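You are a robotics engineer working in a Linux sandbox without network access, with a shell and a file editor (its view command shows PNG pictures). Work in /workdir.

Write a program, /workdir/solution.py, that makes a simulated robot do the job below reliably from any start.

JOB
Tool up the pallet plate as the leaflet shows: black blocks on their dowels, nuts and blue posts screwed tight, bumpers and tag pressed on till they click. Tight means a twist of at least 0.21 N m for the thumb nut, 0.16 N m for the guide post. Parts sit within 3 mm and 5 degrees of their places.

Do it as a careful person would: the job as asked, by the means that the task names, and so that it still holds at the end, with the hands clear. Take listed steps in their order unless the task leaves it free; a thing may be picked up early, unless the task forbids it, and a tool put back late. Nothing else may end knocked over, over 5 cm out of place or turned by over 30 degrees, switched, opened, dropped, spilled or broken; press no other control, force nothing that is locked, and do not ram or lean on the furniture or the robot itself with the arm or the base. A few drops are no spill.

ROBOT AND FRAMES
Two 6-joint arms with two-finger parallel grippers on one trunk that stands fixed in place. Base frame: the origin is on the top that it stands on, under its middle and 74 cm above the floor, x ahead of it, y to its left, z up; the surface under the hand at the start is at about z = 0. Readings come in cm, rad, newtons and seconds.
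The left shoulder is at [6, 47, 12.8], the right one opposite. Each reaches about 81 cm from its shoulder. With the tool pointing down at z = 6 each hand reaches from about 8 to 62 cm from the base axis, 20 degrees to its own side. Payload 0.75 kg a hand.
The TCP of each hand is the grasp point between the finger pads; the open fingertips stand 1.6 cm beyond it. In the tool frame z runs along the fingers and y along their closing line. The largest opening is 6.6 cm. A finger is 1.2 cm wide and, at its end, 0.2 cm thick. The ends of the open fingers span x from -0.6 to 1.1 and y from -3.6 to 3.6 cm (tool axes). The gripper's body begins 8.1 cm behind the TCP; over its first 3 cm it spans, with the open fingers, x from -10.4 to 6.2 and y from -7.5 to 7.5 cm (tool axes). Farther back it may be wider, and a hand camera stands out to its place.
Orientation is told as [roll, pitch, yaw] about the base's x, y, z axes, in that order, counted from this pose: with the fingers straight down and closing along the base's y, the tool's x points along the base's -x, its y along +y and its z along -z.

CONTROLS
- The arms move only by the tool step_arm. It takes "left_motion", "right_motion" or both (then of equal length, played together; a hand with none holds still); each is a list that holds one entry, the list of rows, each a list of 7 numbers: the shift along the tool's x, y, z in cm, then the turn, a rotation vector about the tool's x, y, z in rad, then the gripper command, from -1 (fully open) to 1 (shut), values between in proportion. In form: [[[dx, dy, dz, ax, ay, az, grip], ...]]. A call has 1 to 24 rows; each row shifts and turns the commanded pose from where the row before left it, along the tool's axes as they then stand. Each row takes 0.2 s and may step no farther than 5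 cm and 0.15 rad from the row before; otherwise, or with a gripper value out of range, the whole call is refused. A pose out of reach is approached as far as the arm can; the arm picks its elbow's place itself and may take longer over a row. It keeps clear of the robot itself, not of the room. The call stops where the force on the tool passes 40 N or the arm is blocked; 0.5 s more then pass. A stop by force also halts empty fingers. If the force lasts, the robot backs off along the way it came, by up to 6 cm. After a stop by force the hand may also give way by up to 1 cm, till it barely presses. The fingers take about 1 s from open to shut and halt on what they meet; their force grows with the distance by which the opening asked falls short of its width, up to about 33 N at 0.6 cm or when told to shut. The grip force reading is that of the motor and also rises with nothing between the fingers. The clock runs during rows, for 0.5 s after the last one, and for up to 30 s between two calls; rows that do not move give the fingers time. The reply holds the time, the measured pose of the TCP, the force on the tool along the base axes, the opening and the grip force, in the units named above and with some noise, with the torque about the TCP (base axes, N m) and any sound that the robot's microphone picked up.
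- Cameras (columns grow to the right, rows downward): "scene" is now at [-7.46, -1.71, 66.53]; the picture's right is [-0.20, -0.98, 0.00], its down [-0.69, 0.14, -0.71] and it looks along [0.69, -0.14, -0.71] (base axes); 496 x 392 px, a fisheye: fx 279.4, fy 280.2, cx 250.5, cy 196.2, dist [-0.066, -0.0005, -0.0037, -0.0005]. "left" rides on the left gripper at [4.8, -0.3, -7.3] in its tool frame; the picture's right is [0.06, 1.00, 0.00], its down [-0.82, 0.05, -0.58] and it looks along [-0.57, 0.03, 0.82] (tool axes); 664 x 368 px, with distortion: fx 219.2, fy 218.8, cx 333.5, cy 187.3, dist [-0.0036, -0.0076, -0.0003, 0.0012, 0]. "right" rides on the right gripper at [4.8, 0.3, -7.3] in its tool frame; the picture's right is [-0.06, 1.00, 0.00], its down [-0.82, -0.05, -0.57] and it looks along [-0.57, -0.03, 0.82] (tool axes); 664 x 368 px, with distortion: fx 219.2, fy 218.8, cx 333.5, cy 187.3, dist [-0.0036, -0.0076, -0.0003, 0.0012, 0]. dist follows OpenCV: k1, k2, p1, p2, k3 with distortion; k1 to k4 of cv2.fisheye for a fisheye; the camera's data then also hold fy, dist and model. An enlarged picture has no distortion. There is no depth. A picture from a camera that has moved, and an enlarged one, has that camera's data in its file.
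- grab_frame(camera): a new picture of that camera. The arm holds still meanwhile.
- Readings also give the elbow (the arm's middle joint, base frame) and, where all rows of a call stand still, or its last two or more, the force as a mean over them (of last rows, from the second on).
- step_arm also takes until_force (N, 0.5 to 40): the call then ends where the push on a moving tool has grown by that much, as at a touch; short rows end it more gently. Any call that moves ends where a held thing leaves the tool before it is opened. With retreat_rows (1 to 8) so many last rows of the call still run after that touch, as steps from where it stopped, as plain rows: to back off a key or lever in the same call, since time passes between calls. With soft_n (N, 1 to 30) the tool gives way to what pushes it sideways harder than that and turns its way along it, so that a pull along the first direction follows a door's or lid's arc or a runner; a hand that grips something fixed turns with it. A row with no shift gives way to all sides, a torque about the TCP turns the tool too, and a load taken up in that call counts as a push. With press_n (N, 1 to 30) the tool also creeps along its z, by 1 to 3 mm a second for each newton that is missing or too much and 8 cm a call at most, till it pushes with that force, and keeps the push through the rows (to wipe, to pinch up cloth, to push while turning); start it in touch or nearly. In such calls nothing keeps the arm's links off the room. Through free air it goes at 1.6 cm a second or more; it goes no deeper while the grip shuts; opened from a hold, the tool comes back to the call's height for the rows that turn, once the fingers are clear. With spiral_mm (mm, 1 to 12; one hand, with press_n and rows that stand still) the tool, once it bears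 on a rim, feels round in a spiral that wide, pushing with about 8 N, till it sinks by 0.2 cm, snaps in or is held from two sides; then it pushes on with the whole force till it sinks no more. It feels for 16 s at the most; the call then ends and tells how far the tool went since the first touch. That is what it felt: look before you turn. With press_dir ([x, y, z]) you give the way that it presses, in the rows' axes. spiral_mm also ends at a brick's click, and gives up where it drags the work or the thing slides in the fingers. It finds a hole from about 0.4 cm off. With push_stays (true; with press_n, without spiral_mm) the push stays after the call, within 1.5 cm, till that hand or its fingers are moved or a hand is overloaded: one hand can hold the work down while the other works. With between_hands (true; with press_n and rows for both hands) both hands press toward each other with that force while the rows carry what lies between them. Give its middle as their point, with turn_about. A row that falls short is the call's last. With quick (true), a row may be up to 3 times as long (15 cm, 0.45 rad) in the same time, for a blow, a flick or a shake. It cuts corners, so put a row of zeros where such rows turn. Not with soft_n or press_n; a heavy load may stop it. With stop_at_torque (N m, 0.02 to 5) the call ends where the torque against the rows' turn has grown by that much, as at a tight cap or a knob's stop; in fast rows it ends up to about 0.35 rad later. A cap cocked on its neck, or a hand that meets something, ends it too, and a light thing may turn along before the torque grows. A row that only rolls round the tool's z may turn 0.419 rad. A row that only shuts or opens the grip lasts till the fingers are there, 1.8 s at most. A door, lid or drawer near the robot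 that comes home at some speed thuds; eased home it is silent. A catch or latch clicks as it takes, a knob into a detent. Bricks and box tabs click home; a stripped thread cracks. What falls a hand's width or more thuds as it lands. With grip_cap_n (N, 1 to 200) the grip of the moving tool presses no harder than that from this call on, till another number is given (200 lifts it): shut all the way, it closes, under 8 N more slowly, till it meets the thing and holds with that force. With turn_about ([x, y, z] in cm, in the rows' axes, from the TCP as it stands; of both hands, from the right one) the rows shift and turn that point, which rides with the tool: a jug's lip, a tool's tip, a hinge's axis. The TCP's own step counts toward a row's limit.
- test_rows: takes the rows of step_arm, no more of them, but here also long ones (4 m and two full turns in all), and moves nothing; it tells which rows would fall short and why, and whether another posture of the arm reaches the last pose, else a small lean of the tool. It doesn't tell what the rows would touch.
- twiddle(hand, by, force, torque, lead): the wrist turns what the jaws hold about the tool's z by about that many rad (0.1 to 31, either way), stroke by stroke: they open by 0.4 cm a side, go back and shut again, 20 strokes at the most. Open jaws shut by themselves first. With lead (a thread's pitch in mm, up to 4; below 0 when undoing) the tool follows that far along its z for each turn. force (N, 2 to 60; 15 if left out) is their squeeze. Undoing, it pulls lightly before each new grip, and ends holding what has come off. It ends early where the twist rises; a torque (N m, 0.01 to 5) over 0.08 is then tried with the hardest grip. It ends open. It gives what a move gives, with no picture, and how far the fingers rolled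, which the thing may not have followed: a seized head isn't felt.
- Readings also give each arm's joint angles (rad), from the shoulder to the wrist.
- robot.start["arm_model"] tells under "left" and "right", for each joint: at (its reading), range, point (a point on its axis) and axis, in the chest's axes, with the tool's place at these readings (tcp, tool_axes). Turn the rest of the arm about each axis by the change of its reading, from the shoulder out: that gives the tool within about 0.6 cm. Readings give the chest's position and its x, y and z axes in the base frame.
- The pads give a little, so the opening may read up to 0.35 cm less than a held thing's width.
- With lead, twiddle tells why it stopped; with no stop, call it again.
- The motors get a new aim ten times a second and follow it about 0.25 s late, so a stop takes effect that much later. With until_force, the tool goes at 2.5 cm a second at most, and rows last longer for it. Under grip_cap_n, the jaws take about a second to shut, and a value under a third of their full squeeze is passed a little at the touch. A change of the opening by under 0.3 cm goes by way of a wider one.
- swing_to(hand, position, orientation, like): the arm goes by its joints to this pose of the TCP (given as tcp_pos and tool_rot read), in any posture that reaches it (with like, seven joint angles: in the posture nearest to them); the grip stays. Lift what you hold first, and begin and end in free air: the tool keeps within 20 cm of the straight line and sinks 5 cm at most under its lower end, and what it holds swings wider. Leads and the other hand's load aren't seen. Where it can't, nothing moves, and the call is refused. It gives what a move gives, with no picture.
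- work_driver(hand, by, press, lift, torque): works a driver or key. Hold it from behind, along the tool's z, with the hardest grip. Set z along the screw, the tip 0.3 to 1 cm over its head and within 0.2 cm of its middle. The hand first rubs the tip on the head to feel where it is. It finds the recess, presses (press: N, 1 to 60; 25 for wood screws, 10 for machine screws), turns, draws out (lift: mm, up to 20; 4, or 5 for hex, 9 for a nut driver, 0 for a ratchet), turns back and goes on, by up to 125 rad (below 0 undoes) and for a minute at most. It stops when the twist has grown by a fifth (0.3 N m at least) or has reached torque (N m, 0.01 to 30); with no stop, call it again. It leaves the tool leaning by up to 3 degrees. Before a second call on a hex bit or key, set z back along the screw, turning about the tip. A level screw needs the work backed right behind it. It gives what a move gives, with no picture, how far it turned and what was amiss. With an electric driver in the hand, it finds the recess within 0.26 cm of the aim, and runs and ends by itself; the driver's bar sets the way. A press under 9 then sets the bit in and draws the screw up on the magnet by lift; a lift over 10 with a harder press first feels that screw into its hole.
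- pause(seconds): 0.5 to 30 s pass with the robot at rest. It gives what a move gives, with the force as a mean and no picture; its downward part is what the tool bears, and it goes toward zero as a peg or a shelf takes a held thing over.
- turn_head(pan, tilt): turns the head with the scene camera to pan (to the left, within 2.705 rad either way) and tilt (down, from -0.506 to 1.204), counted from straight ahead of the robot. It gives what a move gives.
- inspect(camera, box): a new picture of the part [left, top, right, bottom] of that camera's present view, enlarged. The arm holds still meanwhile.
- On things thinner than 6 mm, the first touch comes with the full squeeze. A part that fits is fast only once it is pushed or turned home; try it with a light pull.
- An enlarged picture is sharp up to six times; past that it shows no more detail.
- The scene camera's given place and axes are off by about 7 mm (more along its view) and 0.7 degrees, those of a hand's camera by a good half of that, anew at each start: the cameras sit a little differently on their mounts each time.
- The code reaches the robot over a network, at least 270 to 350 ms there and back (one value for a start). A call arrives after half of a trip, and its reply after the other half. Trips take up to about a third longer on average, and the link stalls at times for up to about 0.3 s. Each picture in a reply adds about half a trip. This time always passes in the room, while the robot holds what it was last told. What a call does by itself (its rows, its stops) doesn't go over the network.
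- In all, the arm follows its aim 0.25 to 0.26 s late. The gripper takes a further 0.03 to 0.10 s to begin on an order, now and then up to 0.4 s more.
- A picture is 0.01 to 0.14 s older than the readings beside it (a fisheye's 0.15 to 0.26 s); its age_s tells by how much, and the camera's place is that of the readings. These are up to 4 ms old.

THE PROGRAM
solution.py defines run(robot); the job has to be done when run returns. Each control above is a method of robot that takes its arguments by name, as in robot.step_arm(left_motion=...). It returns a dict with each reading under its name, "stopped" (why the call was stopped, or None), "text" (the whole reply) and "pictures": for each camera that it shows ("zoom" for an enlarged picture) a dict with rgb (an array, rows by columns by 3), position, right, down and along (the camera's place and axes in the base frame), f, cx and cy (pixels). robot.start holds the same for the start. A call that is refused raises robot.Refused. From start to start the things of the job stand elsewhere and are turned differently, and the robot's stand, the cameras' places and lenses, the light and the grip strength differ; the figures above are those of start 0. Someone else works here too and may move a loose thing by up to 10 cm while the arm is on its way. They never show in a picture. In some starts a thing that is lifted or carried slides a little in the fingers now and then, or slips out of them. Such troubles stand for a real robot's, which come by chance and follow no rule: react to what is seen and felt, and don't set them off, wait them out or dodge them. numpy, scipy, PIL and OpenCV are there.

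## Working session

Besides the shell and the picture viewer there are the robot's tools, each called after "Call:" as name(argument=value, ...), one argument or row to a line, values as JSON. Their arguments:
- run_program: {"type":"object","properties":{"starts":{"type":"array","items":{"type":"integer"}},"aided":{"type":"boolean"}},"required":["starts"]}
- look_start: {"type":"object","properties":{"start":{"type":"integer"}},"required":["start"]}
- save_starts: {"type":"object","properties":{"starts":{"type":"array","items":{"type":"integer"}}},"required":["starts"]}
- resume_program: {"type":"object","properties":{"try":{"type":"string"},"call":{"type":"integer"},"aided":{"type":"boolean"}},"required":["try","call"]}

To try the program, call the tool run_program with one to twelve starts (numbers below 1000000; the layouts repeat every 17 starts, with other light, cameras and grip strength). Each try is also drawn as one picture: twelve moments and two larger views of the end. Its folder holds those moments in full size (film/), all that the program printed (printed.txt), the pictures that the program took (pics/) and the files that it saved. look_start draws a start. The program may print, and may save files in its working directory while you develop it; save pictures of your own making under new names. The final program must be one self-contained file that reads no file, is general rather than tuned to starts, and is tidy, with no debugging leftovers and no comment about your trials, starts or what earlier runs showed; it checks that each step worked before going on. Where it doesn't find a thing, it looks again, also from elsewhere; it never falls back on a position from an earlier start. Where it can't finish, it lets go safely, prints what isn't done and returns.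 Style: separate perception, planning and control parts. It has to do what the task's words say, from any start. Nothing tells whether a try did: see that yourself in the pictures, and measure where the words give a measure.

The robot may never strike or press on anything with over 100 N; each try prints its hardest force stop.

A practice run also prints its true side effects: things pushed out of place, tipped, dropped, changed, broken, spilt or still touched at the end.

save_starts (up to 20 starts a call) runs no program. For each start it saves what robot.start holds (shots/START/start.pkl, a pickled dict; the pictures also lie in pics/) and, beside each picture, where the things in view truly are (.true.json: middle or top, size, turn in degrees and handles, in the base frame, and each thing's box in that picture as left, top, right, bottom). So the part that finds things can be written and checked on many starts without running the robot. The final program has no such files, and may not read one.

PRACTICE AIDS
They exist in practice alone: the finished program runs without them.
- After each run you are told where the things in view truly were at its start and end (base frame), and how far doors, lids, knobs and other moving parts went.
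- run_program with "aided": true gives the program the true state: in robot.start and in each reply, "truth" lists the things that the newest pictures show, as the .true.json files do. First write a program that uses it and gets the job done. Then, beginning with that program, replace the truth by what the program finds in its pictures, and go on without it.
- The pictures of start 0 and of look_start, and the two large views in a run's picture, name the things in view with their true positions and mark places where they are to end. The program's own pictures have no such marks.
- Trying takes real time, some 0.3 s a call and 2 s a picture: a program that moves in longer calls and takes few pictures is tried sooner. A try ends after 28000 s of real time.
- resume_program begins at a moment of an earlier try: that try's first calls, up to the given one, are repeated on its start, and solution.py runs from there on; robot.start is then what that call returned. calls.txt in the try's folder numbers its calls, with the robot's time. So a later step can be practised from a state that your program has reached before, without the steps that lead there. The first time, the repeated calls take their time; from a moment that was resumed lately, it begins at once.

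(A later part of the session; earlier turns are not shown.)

Call:
run_program(
  starts=[1,4,5,6,7,8,9,10,11,12,13,14],
  aided=true,
)

```text
start 1: the program ran to its end; ended at 1459 s after 827 calls; force stops 0; side effects: none; picture: runs/021_start1/film.png
truly, at the start (base frame, cm): long nest bar middle [19.2, 24.6, 1.1], turned -65.0 degrees; locating pin middle [36.1, 23.2, 2.2], turned -65.0 degrees; low stop block middle [11.9, -18.5, 1.8], turned -125.0 degrees; short nest bar middle [29.4, 37.5, 1.1], turned 148.0 degrees; low stop block middle [29.3, -33.2, 1.8], turned 109.0 degrees; tall rest block middle [20.0, -40.9, 4.8], turned -156.0 degrees; thumb nut middle [11.6, 7.5, 0.8], turned 0.0 degrees; thumb nut middle [51.6, 39.1, 0.8], turned 62.0 degrees; guide post middle [37.5, -25.4, 7.7], turned -90.0 degrees; guide post middle [37.5, -32.6, 7.7], turned -90.0 degrees; corner bumper middle [17.3, -27.5, 1.0], turned -74.0 degrees; corner bumper middle [43.9, -21.0, 1.0], turned 145.0 degrees; corner bumper middle [7.4, -25.5, 1.0], turned -155.0 degrees; corner bumper middle [46.0, -36.6, 1.0], turned 24.0 degrees; data tag middle [19.2, 38.0, 0.6], turned -39.0 degrees; leaflet middle [58.6, 1.4, 13.3], turned -93.0 degrees
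truly, at the end (base frame, cm): long nest bar middle [29.5, 12.1, 2.3], turned -90.0 degrees; locating pin middle [33.9, 4.6, 4.0], turned 29.0 degrees; low stop block middle [37.1, -10.5, 3.0], turned -90.0 degrees; short nest bar middle [29.5, 4.7, 2.3], turned -91.0 degrees; low stop block middle [21.9, -10.5, 3.0], turned 90.0 degrees; tall rest block middle [29.5, -12.5, 6.0], turned 180.0 degrees; thumb nut middle [29.5, 12.2, 4.1], turned -96.0 degrees; thumb nut middle [29.5, 4.8, 4.1], turned 82.0 degrees; guide post middle [26.2, -3.5, 8.1], turned -107.0 degrees; guide post middle [32.8, -3.5, 8.1], turned -109.0 degrees; corner bumper middle [37.9, 17.4, 2.2], turned -72.0 degrees; corner bumper middle [21.1, -17.4, 2.2], turned 45.0 degrees; corner bumper middle [21.1, 17.4, 2.2], turned 25.0 degrees; corner bumper middle [37.9, -17.4, 2.2], turned 144.0 degrees; data tag middle [21.6, 0.3, 1.8], turned -173.0 degrees; stock box middle [66.0, 47.6, 9.0], turned -87.0 degrees

start 4: the program ran to its end; ended at 638 s after 263 calls; force stops 0; side effects: none; picture: runs/021_start4/film.png
truly, at the start (base frame, cm): long nest bar middle [22.1, 35.2, 1.1], turned 0.0 degrees; low stop block middle [9.7, -1.4, 1.8], turned -167.0 degrees; short nest bar middle [23.4, 51.2, 1.1], turned -121.0 degrees; locating pin middle [47.6, 35.7, 2.2], turned -56.0 degrees; low stop block middle [17.0, -21.6, 1.8], turned 55.0 degrees; tall rest block middle [26.3, -38.9, 4.8], turned 92.0 degrees; thumb nut middle [43.2, 25.5, 0.8], turned -156.0 degrees; thumb nut middle [33.0, 54.6, 0.8], turned 135.0 degrees; guide post middle [37.5, -20.4, 7.7], turned -90.0 degrees; guide post middle [37.5, -27.6, 7.7], turned -90.0 degrees; corner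 bumper middle [44.2, -32.9, 1.0], turned 93.0 degrees; corner bumper middle [20.0, -31.9, 1.0], turned -138.0 degrees; corner bumper middle [24.7, -26.2, 1.0], turned 126.0 degrees; corner bumper middle [11.9, -36.5, 1.0], turned -12.0 degrees; data tag middle [42.1, 50.7, 0.6], turned 29.0 degrees; leaflet middle [56.5, -3.4, 13.3], turned -84.0 degrees
truly, at the end (base frame, cm): long nest bar middle [22.1, 35.2, 1.1], turned 0.0 degrees; low stop block middle [9.7, -1.4, 1.8], turned -167.0 degrees; short nest bar middle [23.4, 51.2, 1.1], turned -121.0 degrees; locating pin middle [47.6, 35.7, 2.2], turned -56.0 degrees; low stop block middle [17.0, -21.6, 1.8], turned 55.0 degrees; tall rest block middle [26.3, -38.9, 4.8], turned 92.0 degrees; thumb nut middle [43.2, 25.5, 0.8], turned -156.0 degrees; thumb nut middle [33.0, 54.6, 0.8], turned 135.0 degrees; guide post middle [37.5, -20.4, 7.7], turned -90.0 degrees; guide post middle [37.5, -27.6, 7.7], turned -90.0 degrees; corner bumper middle [44.2, -32.9, 1.0], turned 93.0 degrees; corner bumper middle [20.0, -31.9, 1.0], turned -138.0 degrees; corner bumper middle [23.9, -5.0, 2.2], turned -134.0 degrees; corner bumper middle [11.9, -36.5, 1.0], turned -12.0 degrees; data tag middle [21.6, 5.3, 1.8], turned -134.0 degrees; stock box middle [66.0, 52.6, 9.0], turned -87.0 degrees

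start 5: the program ran to its end; ended at 1729 s after 903 calls; force stops 0; side effects: none; picture: runs/021_start5/film.png
truly, at the start (base frame, cm): long nest bar middle [6.5, 14.7, 1.1], turned 94.0 degrees; locating pin middle [43.4, 17.9, 2.2], turned 127.0 degrees; low stop block middle [10.1, -11.9, 1.8], turned -147.0 degrees; short nest bar middle [16.5, 34.7, 1.1], turned -137.0 degrees; locating pin middle [24.8, 29.9, 2.2], turned -108.0 degrees; low stop block middle [42.3, -9.2, 1.8], turned -10.0 degrees; tall rest block middle [51.8, -34.8, 4.8], turned -71.0 degrees; thumb nut middle [26.4, 48.1, 0.8], turned 75.0 degrees; thumb nut middle [49.4, 44.3, 0.8], turned -61.0 degrees; guide post middle [37.5, -20.4, 7.7], turned -90.0 degrees; guide post middle [37.5, -27.6, 7.7], turned -90.0 degrees; corner bumper middle [20.9, -36.4, 1.0], turned 66.0 degrees; corner bumper middle [25.9, -42.4, 1.0], turned 37.0 degrees; corner bumper middle [37.4, -34.5, 1.0], turned -169.0 degrees; corner bumper middle [43.7, -49.3, 1.0], turned 66.0 degrees; data tag middle [47.6, 30.0, 0.6], turned 5.0 degrees
truly, at the end (base frame, cm): long nest bar middle [29.5, 17.2, 2.3], turned -90.0 degrees; locating pin middle [33.9, 9.9, 4.0], turned -53.0 degrees; low stop block middle [37.1, -5.5, 3.0], turned -90.0 degrees; short nest bar middle [29.5, 9.8, 2.3], turned -90.0 degrees; locating pin middle [24.0, 17.2, 4.0], turned -136.0 degrees; low stop block middle [21.9, -5.5, 3.0], turned -90.0 degrees; tall rest block middle [29.5, -7.5, 6.0], turned 0.0 degrees; thumb nut middle [29.5, 17.2, 4.1], turned -34.0 degrees; thumb nut middle [29.5, 9.8, 4.1], turned -68.0 degrees; guide post middle [26.2, 1.5, 8.1], turned -102.0 degrees; guide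 post middle [32.8, 1.5, 8.1], turned -116.0 degrees; corner bumper middle [37.9, 22.4, 2.2], turned -164.0 degrees; corner bumper middle [21.1, 22.4, 2.2], turned 142.0 degrees; corner bumper middle [21.1, -12.4, 2.2], turned 102.0 degrees; corner bumper middle [37.9, -12.4, 2.2], turned 115.0 degrees; data tag middle [21.6, 5.3, 1.8], turned -160.0 degrees

start 6: the program ran to its end; ended at 1712 s after 880 calls; force stops 0; side effects: none; picture: runs/021_start6/film.png
truly, at the start (base frame, cm): long nest bar middle [22.8, 50.3, 1.1], turned 32.0 degrees; locating pin middle [20.7, 38.2, 2.2], turned 83.0 degrees; low stop block middle [27.5, -21.0, 1.8], turned -9.0 degrees; short nest bar middle [11.9, 29.7, 1.1], turned -156.0 degrees; locating pin middle [44.6, 47.0, 2.2], turned 83.0 degrees; low stop block middle [20.0, -18.5, 1.8], turned -105.0 degrees; tall rest block middle [47.4, -25.2, 4.8], turned 109.0 degrees; thumb nut middle [60.7, 30.3, 0.8], turned -142.0 degrees; thumb nut middle [39.0, 54.2, 0.8], turned -15.0 degrees; guide post middle [37.5, -20.4, 7.7], turned -90.0 degrees; guide post middle [37.5, -27.6, 7.7], turned -90.0 degrees; corner bumper middle [28.0, -29.1, 1.0], turned 176.0 degrees; corner bumper middle [41.7, -34.7, 1.0], turned 171.0 degrees; corner bumper middle [43.6, -10.2, 1.0], turned -112.0 degrees; corner bumper middle [21.5, -25.9, 1.0], turned 148.0 degrees; data tag middle [33.1, 30.8, 0.6], turned 119.0 degrees
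truly, at the end (base frame, cm): long nest bar middle [29.5, 17.2, 2.3], turned -90.0 degrees; locating pin middle [33.9, 9.8, 4.0], turned 113.0 degrees; low stop block middle [37.1, -5.5, 3.0], turned -90.0 degrees; short nest bar middle [29.5, 9.8, 2.3], turned -90.0 degrees; locating pin middle [24.1, 17.2, 4.0], turned 8.0 degrees; low stop block middle [21.9, -5.5, 3.0], turned -90.0 degrees; tall rest block middle [29.5, -7.5, 6.0], turned 0.0 degrees; thumb nut middle [29.5, 9.8, 4.1], turned -160.0 degrees; thumb nut middle [29.5, 17.2, 4.1], turned -142.0 degrees; guide post middle [26.2, 1.5, 8.1], turned 15.0 degrees; guide post middle [32.8, 1.5, 8.1], turned -109.0 degrees; corner bumper middle [21.1, 22.4, 2.2], turned 85.0 degrees; corner bumper middle [21.1, -12.4, 2.2], turned 122.0 degrees; corner bumper middle [37.9, -12.4, 2.2], turned -7.0 degrees; corner bumper middle [37.9, 22.4, 2.2], turned -95.0 degrees; data tag middle [21.6, 5.3, 1.8], turned -47.0 degrees

start 7: the program ran to its end; ended at 2126 s after 1061 calls; force stops 1, the hardest at 40 N; side effects: none; picture: runs/021_start7/film.png
truly, at the start (base frame, cm): long nest bar middle [36.4, 18.6, 1.1], turned -104.0 degrees; low stop block middle [33.7, -45.2, 1.8], turned -172.0 degrees; short nest bar middle [27.6, 31.9, 1.1], turned 170.0 degrees; locating pin middle [7.3, 14.8, 2.2], turned -61.0 degrees; low stop block middle [51.3, -30.8, 1.8], turned -149.0 degrees; tall rest block middle [4.5, -31.3, 4.8], turned -153.0 degrees; thumb nut middle [18.0, 21.9, 0.8], turned 48.0 degrees; thumb nut middle [39.3, 36.4, 0.8], turned 104.0 degrees; guide post middle [37.5, -30.4, 7.7], turned -90.0 degrees; guide post middle [37.5, -37.6, 7.7], turned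 -90.0 degrees; corner bumper middle [45.3, -43.1, 1.0], turned 161.0 degrees; corner bumper middle [30.9, -57.4, 1.0], turned 86.0 degrees; corner bumper middle [20.3, -35.7, 1.0], turned -43.0 degrees; corner bumper middle [50.9, -23.4, 1.0], turned -74.0 degrees; data tag middle [16.1, 37.9, 0.6], turned 95.0 degrees; leaflet middle [57.0, 1.2, 13.3], turned -94.0 degrees
truly, at the end (base frame, cm): long nest bar middle [29.5, 7.3, 2.3], turned -91.0 degrees; low stop block middle [21.9, -15.5, 3.0], turned 90.0 degrees; short nest bar middle [29.5, -0.2, 2.3], turned -90.0 degrees; low stop block middle [37.1, -15.5, 3.0], turned -90.0 degrees; tall rest block middle [29.5, -17.5, 6.0], turned 0.0 degrees; thumb nut middle [29.5, 7.2, 4.1], turned 11.0 degrees; thumb nut middle [29.5, -0.2, 4.1], turned 114.0 degrees; guide post middle [26.2, -8.5, 8.1], turned -105.0 degrees; guide post middle [32.8, -8.5, 8.1], turned -120.0 degrees; corner bumper middle [37.9, -22.4, 2.2], turned -63.0 degrees; corner bumper middle [37.9, 12.4, 2.2], turned -170.0 degrees; corner bumper middle [21.1, 12.4, 2.2], turned -106.0 degrees; corner bumper middle [21.1, -22.4, 2.2], turned -179.0 degrees; data tag middle [21.6, -4.7, 1.8], turned -23.0 degrees; stock box middle [66.0, 42.6, 9.0], turned -87.0 degrees; stock box middle [66.0, 43.0, 3.0], turned -92.0 degrees

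start 8: the program ran to its end; ended at 1605 s after 801 calls; force stops 1, the hardest at 40 N; side effects: none; picture: runs/021_start8/film.png
truly, at the start (base frame, cm): long nest bar middle [4.8, 15.0, 1.1], turned -72.0 degrees; locating pin middle [47.1, 10.8, 2.2], turned -6.0 degrees; low stop block middle [37.2, -44.6, 1.8], turned 48.0 degrees; short nest bar middle [43.6, 33.0, 1.1], turned 10.0 degrees; locating pin middle [21.6, 25.8, 2.2], turned -12.0 degrees; low stop block middle [39.9, -33.7, 1.8], turned 44.0 degrees; tall rest block middle [39.1, -23.2, 4.8], turned 94.0 degrees; thumb nut middle [3.4, -9.8, 0.8], turned 29.0 degrees; thumb nut middle [10.9, 35.6, 0.8], turned 23.0 degrees; guide post middle [32.5, -30.4, 7.7], turned -90.0 degrees; guide post middle [32.5, -37.6, 7.7], turned -90.0 degrees; corner bumper middle [20.6, -27.5, 1.0], turned 83.0 degrees; corner bumper middle [39.1, -14.8, 1.0], turned -48.0 degrees; corner bumper middle [30.5, -51.1, 1.0], turned 43.0 degrees; corner bumper middle [5.8, -30.3, 1.0], turned 115.0 degrees; data tag middle [10.0, 25.1, 0.6], turned -132.0 degrees
truly, at the end (base frame, cm): long nest bar middle [24.5, 7.2, 2.3], turned -90.0 degrees; locating pin middle [28.9, -0.3, 4.0], turned -96.0 degrees; low stop block middle [32.1, -15.5, 3.0], turned -90.0 degrees; short nest bar middle [24.5, -0.2, 2.3], turned -90.0 degrees; locating pin middle [19.0, 7.2, 4.0], turned -26.0 degrees; low stop block middle [16.9, -15.5, 3.0], turned -90.0 degrees; tall rest block middle [24.5, -17.5, 6.0], turned 0.0 degrees; thumb nut middle [24.5, 7.2, 4.1], turned -173.0 degrees; thumb nut middle [24.5, -0.2, 4.1], turned 62.0 degrees; guide post middle [21.2, -8.5, 8.1], turned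 30.0 degrees; guide post middle [27.8, -8.5, 8.1], turned -120.0 degrees; corner bumper middle [32.9, -22.4, 2.2], turned -21.0 degrees; corner bumper middle [16.1, -22.4, 2.2], turned 28.0 degrees; corner bumper middle [32.9, 12.4, 2.2], turned 179.0 degrees; corner bumper middle [16.1, 12.4, 2.2], turned 70.0 degrees; data tag middle [16.6, -4.7, 1.8], turned 123.0 degrees

start 9: the program ran to its end; ended at 1480 s after 818 calls; force stops 0; side effects: none; picture: runs/021_start9/film.png
truly, at the start (base frame, cm): long nest bar middle [40.3, 47.6, 1.1], turned -96.0 degrees; locating pin middle [43.3, 32.4, 2.2], turned 124.0 degrees; low stop block middle [47.2, -30.6, 1.8], turned -73.0 degrees; short nest bar middle [8.1, 30.1, 1.1], turned -73.0 degrees; locating pin middle [46.0, -3.4, 2.2], turned 77.0 degrees; low stop block middle [8.7, -33.9, 1.8], turned 16.0 degrees; tall rest block middle [12.5, -19.6, 4.8], turned -18.0 degrees; thumb nut middle [49.1, 38.6, 0.8], turned 42.0 degrees; thumb nut middle [24.2, 21.3, 0.8], turned 12.0 degrees; guide post middle [37.5, -30.4, 7.7], turned -90.0 degrees; guide post middle [37.5, -37.6, 7.7], turned -90.0 degrees; corner bumper middle [22.8, -34.3, 1.0], turned 142.0 degrees; corner bumper middle [27.9, -57.9, 1.0], turned -176.0 degrees; corner bumper middle [16.2, -38.1, 1.0], turned -42.0 degrees; corner bumper middle [17.9, -30.7, 1.0], turned 50.0 degrees; data tag middle [16.1, 37.9, 0.6], turned -122.0 degrees
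truly, at the end (base frame, cm): long nest bar middle [29.5, 7.2, 2.3], turned -90.0 degrees; locating pin middle [24.0, 7.2, 4.0], turned 29.0 degrees; low stop block middle [37.1, -15.5, 3.0], turned 90.0 degrees; short nest bar middle [29.5, -0.2, 2.3], turned -90.0 degrees; locating pin middle [33.9, -0.2, 4.0], turned 47.0 degrees; low stop block middle [8.8, -33.8, 1.8], turned 16.0 degrees; tall rest block middle [12.2, 0.2, 4.8], turned 91.0 degrees; thumb nut middle [29.5, -0.2, 4.1], turned -12.0 degrees; thumb nut middle [29.5, 7.2, 4.1], turned -40.0 degrees; guide post middle [37.5, -30.4, 7.7], turned -90.0 degrees; guide post middle [37.5, -37.6, 7.7], turned -90.0 degrees; corner bumper middle [21.1, 12.4, 2.2], turned 81.0 degrees; corner bumper middle [37.9, 12.4, 2.2], turned -88.0 degrees; corner bumper middle [21.1, -22.4, 2.2], turned -73.0 degrees; corner bumper middle [37.9, -22.4, 2.2], turned 110.0 degrees; data tag middle [21.6, -4.7, 1.8], turned 64.0 degrees

start 10: the program ran to its end; ended at 1554 s after 824 calls; force stops 0; side effects: none; picture: runs/021_start10/film.png
truly, at the start (base frame, cm): long nest bar middle [27.7, 27.2, 1.1], turned -34.0 degrees; low stop block middle [6.2, -21.0, 1.8], turned 58.0 degrees; short nest bar middle [25.1, 42.1, 1.1], turned 89.0 degrees; low stop block middle [29.5, -36.0, 1.8], turned 48.0 degrees; tall rest block middle [43.1, -27.0, 4.8], turned -98.0 degrees; thumb nut middle [8.3, 2.0, 0.8], turned 156.0 degrees; thumb nut middle [44.1, 10.3, 0.8], turned 78.0 degrees; guide post middle [37.5, -30.4, 7.7], turned -90.0 degrees; guide post middle [37.5, -37.6, 7.7], turned -90.0 degrees; corner bumper middle [28.8, -27.6, 1.0], turned 9.0 degrees; corner bumper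 middle [22.3, -28.1, 1.0], turned -96.0 degrees; corner bumper middle [23.1, -54.3, 1.0], turned 63.0 degrees; corner bumper middle [22.8, -49.0, 1.0], turned 42.0 degrees; data tag middle [12.2, 27.2, 0.6], turned -24.0 degrees; leaflet middle [58.0, -6.0, 13.3], turned -91.0 degrees
truly, at the end (base frame, cm): long nest bar middle [29.5, 7.2, 2.3], turned -90.0 degrees; low stop block middle [37.1, -15.5, 3.0], turned 90.0 degrees; short nest bar middle [29.5, -0.2, 2.3], turned -90.0 degrees; low stop block middle [21.9, -15.5, 3.0], turned -90.0 degrees; tall rest block middle [29.5, -17.5, 6.0], turned 0.0 degrees; thumb nut middle [29.5, -0.2, 4.1], turned 57.0 degrees; thumb nut middle [29.5, 7.2, 4.1], turned 131.0 degrees; guide post middle [26.2, -8.5, 8.1], turned -104.0 degrees; guide post middle [32.8, -8.5, 8.1], turned -120.0 degrees; corner bumper middle [21.1, -22.4, 2.2], turned 69.0 degrees; corner bumper middle [37.9, 12.4, 2.2], turned 56.0 degrees; corner bumper middle [21.1, 12.4, 2.2], turned -147.0 degrees; corner bumper middle [37.9, -22.4, 2.2], turned -8.0 degrees; data tag middle [21.6, -4.7, 1.8], turned -114.0 degrees; stock box middle [66.0, 42.6, 9.0], turned -87.0 degrees; stock box middle [66.0, 43.0, 3.0], turned -92.0 degrees

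start 11: the program ran to its end; ended at 1648 s after 841 calls; force stops 1, the hardest at 55 N; side effects: none; picture: runs/021_start11/film.png
truly, at the start (base frame, cm): long nest bar middle [6.2, 30.3, 1.1], turned 49.0 degrees; locating pin middle [21.5, 51.0, 2.2], turned -143.0 degrees; low stop block middle [14.4, -1.4, 1.8], turned -158.0 degrees; short nest bar middle [32.1, 53.5, 1.1], turned 55.0 degrees; locating pin middle [42.7, 5.2, 2.2], turned -123.0 degrees; low stop block middle [27.9, -47.8, 1.8], turned -140.0 degrees; tall rest block middle [55.8, -29.6, 4.8], turned 47.0 degrees; thumb nut middle [47.5, 34.6, 0.8], turned 143.0 degrees; thumb nut middle [21.0, 45.2, 0.8], turned -20.0 degrees; guide post middle [37.5, -20.4, 7.7], turned -90.0 degrees; guide post middle [37.5, -27.6, 7.7], turned -90.0 degrees; corner bumper middle [19.2, -19.6, 1.0], turned -142.0 degrees; corner bumper middle [43.4, -29.8, 1.0], turned 59.0 degrees; corner bumper middle [13.9, -36.7, 1.0], turned 88.0 degrees; corner bumper middle [15.1, -11.7, 1.0], turned -37.0 degrees; data tag middle [29.0, 40.0, 0.6], turned -81.0 degrees
truly, at the end (base frame, cm): long nest bar middle [29.5, 17.2, 2.3], turned -90.0 degrees; locating pin middle [24.0, 17.2, 4.0], turned 127.0 degrees; low stop block middle [21.9, -5.5, 3.0], turned -90.0 degrees; short nest bar middle [29.5, 9.8, 2.3], turned -90.0 degrees; locating pin middle [33.9, 9.9, 4.0], turned -78.0 degrees; low stop block middle [37.1, -5.5, 3.0], turned -90.0 degrees; tall rest block middle [29.5, -7.5, 6.0], turned -180.0 degrees; thumb nut middle [29.5, 17.2, 4.1], turned 63.0 degrees; thumb nut middle [29.5, 9.8, 4.1], turned -72.0 degrees; guide post middle [26.2, 1.5, 8.1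], turned -110.0 degrees; guide post middle [32.8, 1.5, 8.1], turned -111.0 degrees; corner bumper middle [21.1, 22.4, 2.2], turned -141.0 degrees; corner bumper middle [21.1, -12.4, 2.2], turned -32.0 degrees; corner bumper middle [37.9, -12.4, 2.2], turned 135.0 degrees; corner bumper middle [37.9, 22.4, 2.2], turned 52.0 degrees; data tag middle [21.6, 5.3, 1.8], turned 130.0 degrees

start 12: the program ran to its end; ended at 1533 s after 811 calls; force stops 1, the hardest at 40 N; side effects: none; picture: runs/021_start12/film.png
truly, at the start (base frame, cm): long nest bar middle [54.4, 27.2, 1.1], turned -170.0 degrees; locating pin middle [43.2, 5.9, 2.2], turned 58.0 degrees; low stop block middle [22.3, -28.7, 1.8], turned -129.0 degrees; short nest bar middle [24.5, 34.5, 1.1], turned 8.0 degrees; locating pin middle [26.6, 20.2, 2.2], turned -38.0 degrees; low stop block middle [52.9, -41.6, 1.8], turned 163.0 degrees; tall rest block middle [6.7, -8.9, 4.8], turned 157.0 degrees; thumb nut middle [31.6, 19.1, 0.8], turned -162.0 degrees; thumb nut middle [36.9, 43.8, 0.8], turned -174.0 degrees; guide post middle [37.5, -30.4, 7.7], turned -90.0 degrees; guide post middle [37.5, -37.6, 7.7], turned -90.0 degrees; corner bumper middle [17.8, -43.4, 1.0], turned 87.0 degrees; corner bumper middle [20.2, -39.0, 1.0], turned 81.0 degrees; corner bumper middle [26.1, -43.1, 1.0], turned 177.0 degrees; corner bumper middle [43.4, -25.0, 1.0], turned -178.0 degrees; data tag middle [2.6, 10.8, 0.6], turned 66.0 degrees
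truly, at the end (base frame, cm): long nest bar middle [29.5, 7.2, 2.3], turned -90.0 degrees; locating pin middle [33.9, -0.2, 4.0], turned 120.0 degrees; low stop block middle [37.1, -15.5, 3.0], turned -90.0 degrees; short nest bar middle [29.5, -0.2, 2.3], turned -90.0 degrees; locating pin middle [24.0, 7.3, 4.0], turned -68.0 degrees; low stop block middle [21.9, -15.5, 3.0], turned -90.0 degrees; tall rest block middle [29.5, -17.5, 6.0], turned 180.0 degrees; thumb nut middle [29.5, -0.2, 4.1], turned 172.0 degrees; thumb nut middle [29.5, 7.2, 4.1], turned 72.0 degrees; guide post middle [26.2, -8.5, 8.1], turned -106.0 degrees; guide post middle [32.8, -8.5, 8.1], turned -121.0 degrees; corner bumper middle [21.1, -22.4, 2.2], turned -108.0 degrees; corner bumper middle [37.9, 12.4, 2.2], turned -86.0 degrees; corner bumper middle [21.1, 12.4, 2.2], turned 121.0 degrees; corner bumper middle [37.9, -22.4, 2.2], turned -163.0 degrees; data tag middle [21.6, -4.7, 1.8], turned -160.0 degrees

start 13: the program ran to its end; ended at 1414 s after 747 calls; force stops 0; side effects: none; picture: runs/021_start13/film.png
truly, at the start (base frame, cm): long nest bar middle [23.4, 30.4, 1.1], turned -81.0 degrees; low stop block middle [6.2, 9.9, 1.8], turned 172.0 degrees; short nest bar middle [53.0, 40.2, 1.1], turned 17.0 degrees; locating pin middle [21.5, 46.9, 2.2], turned 155.0 degrees; low stop block middle [20.3, -28.1, 1.8], turned 114.0 degrees; tall rest block middle [38.5, -37.0, 4.8], turned -106.0 degrees; thumb nut middle [41.1, 46.2, 0.8], turned -27.0 degrees; thumb nut middle [41.0, 27.2, 0.8], turned 2.0 degrees; guide post middle [37.5, -20.4, 7.7], turned -90.0 degrees; guide post middle [37.5, -27.6, 7.7], turned -90.0 degrees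; corner bumper middle [4.3, -26.3, 1.0], turned -169.0 degrees; corner bumper middle [26.0, -26.0, 1.0], turned 108.0 degrees; corner bumper middle [13.0, -32.4, 1.0], turned 32.0 degrees; corner bumper middle [25.1, -20.3, 1.0], turned 13.0 degrees; data tag middle [22.6, 37.7, 0.6], turned 80.0 degrees; leaflet middle [57.5, -0.3, 13.3], turned -87.0 degrees
truly, at the end (base frame, cm): long nest bar middle [29.5, 17.2, 2.3], turned -90.0 degrees; low stop block middle [21.9, -5.5, 3.0], turned 90.0 degrees; short nest bar middle [29.5, 9.8, 2.3], turned -90.0 degrees; locating pin middle [24.1, 17.1, 4.0], turned 155.0 degrees; low stop block middle [37.1, -5.5, 3.0], turned 90.0 degrees; tall rest block middle [29.5, -7.5, 6.0], turned -180.0 degrees; thumb nut middle [29.5, 17.2, 4.1], turned 174.0 degrees; thumb nut middle [29.5, 9.8, 4.1], turned -127.0 degrees; guide post middle [26.2, 1.5, 8.1], turned 15.0 degrees; guide post middle [32.8, 1.5, 8.1], turned -110.0 degrees; corner bumper middle [21.1, 22.4, 2.2], turned -113.0 degrees; corner bumper middle [21.1, -12.4, 2.2], turned 109.0 degrees; corner bumper middle [37.9, -12.4, 2.2], turned 18.0 degrees; corner bumper middle [37.9, 22.4, 2.2], turned -180.0 degrees; data tag middle [21.6, 5.3, 1.8], turned -24.0 degrees; stock box middle [66.0, 52.6, 9.0], turned -87.0 degrees

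start 14: the program ran to its end; ended at 1638 s after 845 calls; force stops 0; side effects: none; picture: runs/021_start14/film.png
truly, at the start (base frame, cm): long nest bar middle [16.3, 22.5, 1.1], turned -161.0 degrees; locating pin middle [29.0, 20.4, 2.2], turned 150.0 degrees; low stop block middle [33.6, -44.4, 1.8], turned 127.0 degrees; short nest bar middle [9.5, 2.7, 1.1], turned 10.0 degrees; locating pin middle [32.4, 21.8, 2.2], turned -82.0 degrees; low stop block middle [45.1, -46.4, 1.8], turned -22.0 degrees; tall rest block middle [10.2, -14.4, 4.8], turned 105.0 degrees; thumb nut middle [19.0, 40.2, 0.8], turned 52.0 degrees; thumb nut middle [32.7, 40.4, 0.8], turned -98.0 degrees; guide post middle [37.5, -30.4, 7.7], turned -90.0 degrees; guide post middle [37.5, -37.6, 7.7], turned -90.0 degrees; corner bumper middle [53.2, -31.1, 1.0], turned -151.0 degrees; corner bumper middle [4.7, -21.9, 1.0], turned 93.0 degrees; corner bumper middle [20.0, -31.1, 1.0], turned -34.0 degrees; corner bumper middle [20.2, -47.6, 1.0], turned -161.0 degrees; data tag middle [30.6, 29.1, 0.6], turned -99.0 degrees
truly, at the end (base frame, cm): long nest bar middle [29.5, 7.2, 2.3], turned -90.0 degrees; locating pin middle [33.9, -0.2, 4.0], turned -168.0 degrees; low stop block middle [21.9, -15.5, 3.0], turned -90.0 degrees; short nest bar middle [29.5, -0.2, 2.3], turned -90.0 degrees; locating pin middle [24.0, 7.2, 4.0], turned -172.0 degrees; low stop block middle [37.1, -15.5, 3.0], turned 90.0 degrees; tall rest block middle [29.5, -17.5, 6.0], turned 0.0 degrees; thumb nut middle [29.5, -0.2, 4.1], turned 101.0 degrees; thumb nut middle [29.5, 7.2, 4.1], turned 166.0 degrees; guide post middle [26.2, -8.5, 8.1], turned -104.0 degrees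; guide post middle [32.8, -8.5, 8.1], turned -120.0 degrees; corner bumper middle [21.1, 12.4, 2.2], turned -90.0 degrees; corner bumper middle [37.9, -22.4, 2.2], turned -27.0 degrees; corner bumper middle [37.9, 12.4, 2.2], turned 117.0 degrees; corner bumper middle [21.1, -22.4, 2.2], turned 135.0 degrees; data tag middle [21.6, -4.7, 1.8], turned 126.0 degrees
```

```bash
cd /workdir; cat > dev/sum.sh <<'E'
#!/bin/bash
# usage: sum.sh RUN  -> one line per start: taps per step, setbacks
for d in /workdir/runs/$1_start*; do echo -n "${d##*_}: "; awk '/^==/{if(k)printf "%s%d ",k,n; k=substr($2,1,2); n=0; next} / tap /{n++} /^A setback/{sub("A setback: ",""); if($0!=last)printf "{%s %s} ",k,substr($0,1,70); else printf "{.} "; last=$0} /clear way/{printf "<clear> "} /seek \[./{printf "<%s> ",$2} /Traceback/{printf "CRASH "} /heard: (pop|.*thud|.*crack)/{printf "<%s> ",$NF} /^UNDONE/{printf "%s%d | %s",k,n,$0}' $d/log.txt | sed 's/<\[\]> //g'; echo; done
E
chmod +x dev/sum.sh; dev/sum.sh 021
```

```text
start1: <['bumper']> ta1 bu1 bu2 bu2 bu1 lo3 sh4 nu1 nu1 pi1 pi1 lo2 lo1 ta2 po1 po2 | UNDONE [] t 1459.3 cpu 214
start10: ta1 {bu it is not where it was seen.} <['bumper']> bu1 bu1 bu1 bu1 lo1 sh1 nu1 nu1 pi1 pi1 lo1 lo1 ta1 po1 po2 | UNDONE [] t 1554.0 cpu 229
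start11: <['bumper',> ta1 bu1 bu1 bu1 bu1 lo1 sh1 nu1 nu2 pi1 pi1 lo1 lo1 ta1 po1 po2 | UNDONE [] t 1647.4 cpu 282
start12: ta1 bu1 bu1 bu1 bu1 lo2 sh1 nu1 nu1 pi1 pi2 lo1 lo1 ta7 po1 po1 | UNDONE [] t 1532.8 cpu 215
start13: ta1 bu1 bu1 bu1 bu1 lo1 {sh it is not where it was seen.} <['short> sh1 nu1 nu1 pi1 pi1 lo1 lo3 ta2 po1 po1 | UNDONE [] t 1413.5 cpu 197
start14: ta1 bu1 bu1 {bu it is not where it was seen.} <['bumper']> bu1 bu1 lo1 {sh it is harder to get at than it seemed.} sh1 nu1 {nu the fingers do not get down to it.} nu1 pi1 pi1 lo1 lo1 ta1 po1 po1 | UNDONE [] t 1637.8 cpu 275
start4: <['low> ta1 {bu it is not where it was seen.} <['bumper']> {.} <['bumper']> {.} <['bumper']> {.} <['bumper']> {.} <['bumper']> {.} <['bumper']> {.} <['bumper']> {.} <['bumper']> {.} <['bumper']> {.} bu0 | UNDONE ['bumper', 'bumper', 'bumper', 'bumper', 'long bar', 'short bar', 'nut', 'nut', 'pin', 'pin', 'low block', 'low block', 'tall block', 'post', 'post'] t 637.9 cpu 203
start5: <['nut']> ta1 {bu it is not where it was seen.} <['bumper']> bu1 bu1 bu1 bu1 lo1 sh1 nu1 nu1 pi1 pi1 lo1 lo1 ta3 po1 po1 | UNDONE [] t 1729.1 cpu 269
start6: <['nut']> ta1 bu1 bu1 bu2 bu1 lo2 sh1 nu1 nu1 pi1 pi1 lo1 lo1 ta3 po1 po1 | UNDONE [] t 1711.5 cpu 279
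start7: <['bumper',> ta1 bu1 bu1 bu1 bu1 lo1 sh1 nu1 nu1 pi1 pi2 lo1 lo1 <['tall> ta2 po1 po1 | UNDONE [] t 2125.5 cpu 373
start8: <['low> ta3 bu1 bu1 bu1 bu1 lo1 sh1 nu1 nu1 pi1 pi1 lo1 lo1 ta1 po1 po2 | UNDONE [] t 1604.6 cpu 270
start9: {ta it is not where it was seen.} <['tag']> ta1 bu1 bu1 bu1 bu1 lo1 {sh the fingers do not get down to it.} sh1 nu1 nu1 pi1 pi1 lo1 {.} {.} {.} {.} {.} {.} <clear> <clear> {lo no hand can take it.} {lo the fingers do not get down to it.} {.} {.} lo0 | UNDONE ['low block', 'tall block', 'post', 'post'] t 1480.1 cpu 244
```

```bash
cd /workdir; wc -l dev/src/*.py; dev/sum.sh 021
```

```text
    20 dev/src/00_head.py
   259 dev/src/10_geometry.py
   115 dev/src/20_shapes.py
   159 dev/src/25_world.py
   235 dev/src/30_edges.py
    95 dev/src/40_find.py
   132 dev/src/42_survey.py
    58 dev/src/50_kin.py
    62 dev/src/52_calib.py
   329 dev/src/55_plan.py
   232 dev/src/70_arm.py
    47 dev/src/75_calibrate.py
   300 dev/src/80_hand.py
   209 dev/src/90_job.py
  2252 total
start1: <['bumper']> ta1 bu1 bu2 bu2 bu1 lo3 sh4 nu1 nu1 pi1 pi1 lo2 lo1 ta2 po1 po2 | UNDONE [] t 1459.3 cpu 214
start10: ta1 {bu it is not where it was seen.} <['bumper']> bu1 bu1 bu1 bu1 lo1 sh1 nu1 nu1 pi1 pi1 lo1 lo1 ta1 po1 po2 | UNDONE [] t 1554.0 cpu 229
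start11: <['bumper',> ta1 bu1 bu1 bu1 bu1 lo1 sh1 nu1 nu2 pi1 pi1 lo1 lo1 ta1 po1 po2 | UNDONE [] t 1647.4 cpu 282
start12: ta1 bu1 bu1 bu1 bu1 lo2 sh1 nu1 nu1 pi1 pi2 lo1 lo1 ta7 po1 po1 | UNDONE [] t 1532.8 cpu 215
start13: ta1 bu1 bu1 bu1 bu1 lo1 {sh it is not where it was seen.} <['short> sh1 nu1 nu1 pi1 pi1 lo1 lo3 ta2 po1 po1 | UNDONE [] t 1413.5 cpu 197
start14: ta1 bu1 bu1 {bu it is not where it was seen.} <['bumper']> bu1 bu1 lo1 {sh it is harder to get at than it seemed.} sh1 nu1 {nu the fingers do not get down to it.} nu1 pi1 pi1 lo1 lo1 ta1 po1 po1 | UNDONE [] t 1637.8 cpu 275
start4: <['low> ta1 {bu it is not where it was seen.} <['bumper']> {.} <['bumper']> {.} <['bumper']> {.} <['bumper']> {.} <['bumper']> {.} <['bumper']> {.} <['bumper']> {.} <['bumper']> {.} <['bumper']> {.} bu0 | UNDONE ['bumper', 'bumper', 'bumper', 'bumper', 'long bar', 'short bar', 'nut', 'nut', 'pin', 'pin', 'low block', 'low block', 'tall block', 'post', 'post'] t 637.9 cpu 203
start5: <['nut']> ta1 {bu it is not where it was seen.} <['bumper']> bu1 bu1 bu1 bu1 lo1 sh1 nu1 nu1 pi1 pi1 lo1 lo1 ta3 po1 po1 | UNDONE [] t 1729.1 cpu 269
start6: <['nut']> ta1 bu1 bu1 bu2 bu1 lo2 sh1 nu1 nu1 pi1 pi1 lo1 lo1 ta3 po1 po1 | UNDONE [] t 1711.5 cpu 279
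start7: <['bumper',> ta1 bu1 bu1 bu1 bu1 lo1 sh1 nu1 nu1 pi1 pi2 lo1 lo1 <['tall> ta2 po1 po1 | UNDONE [] t 2125.5 cpu 373
start8: <['low> ta3 bu1 bu1 bu1 bu1 lo1 sh1 nu1 nu1 pi1 pi1 lo1 lo1 ta1 po1 po2 | UNDONE [] t 1604.6 cpu 270
start9: {ta it is not where it was seen.} <['tag']> ta1 bu1 bu1 bu1 bu1 lo1 {sh the fingers do not get down to it.} sh1 nu1 nu1 pi1 pi1 lo1 {.} {.} {.} {.} {.} {.} <clear> <clear> {lo no hand can take it.} {lo the fingers do not get down to it.} {.} {.} lo0 | UNDONE ['low block', 'tall block', 'post', 'post'] t 1480.1 cpu 244
```

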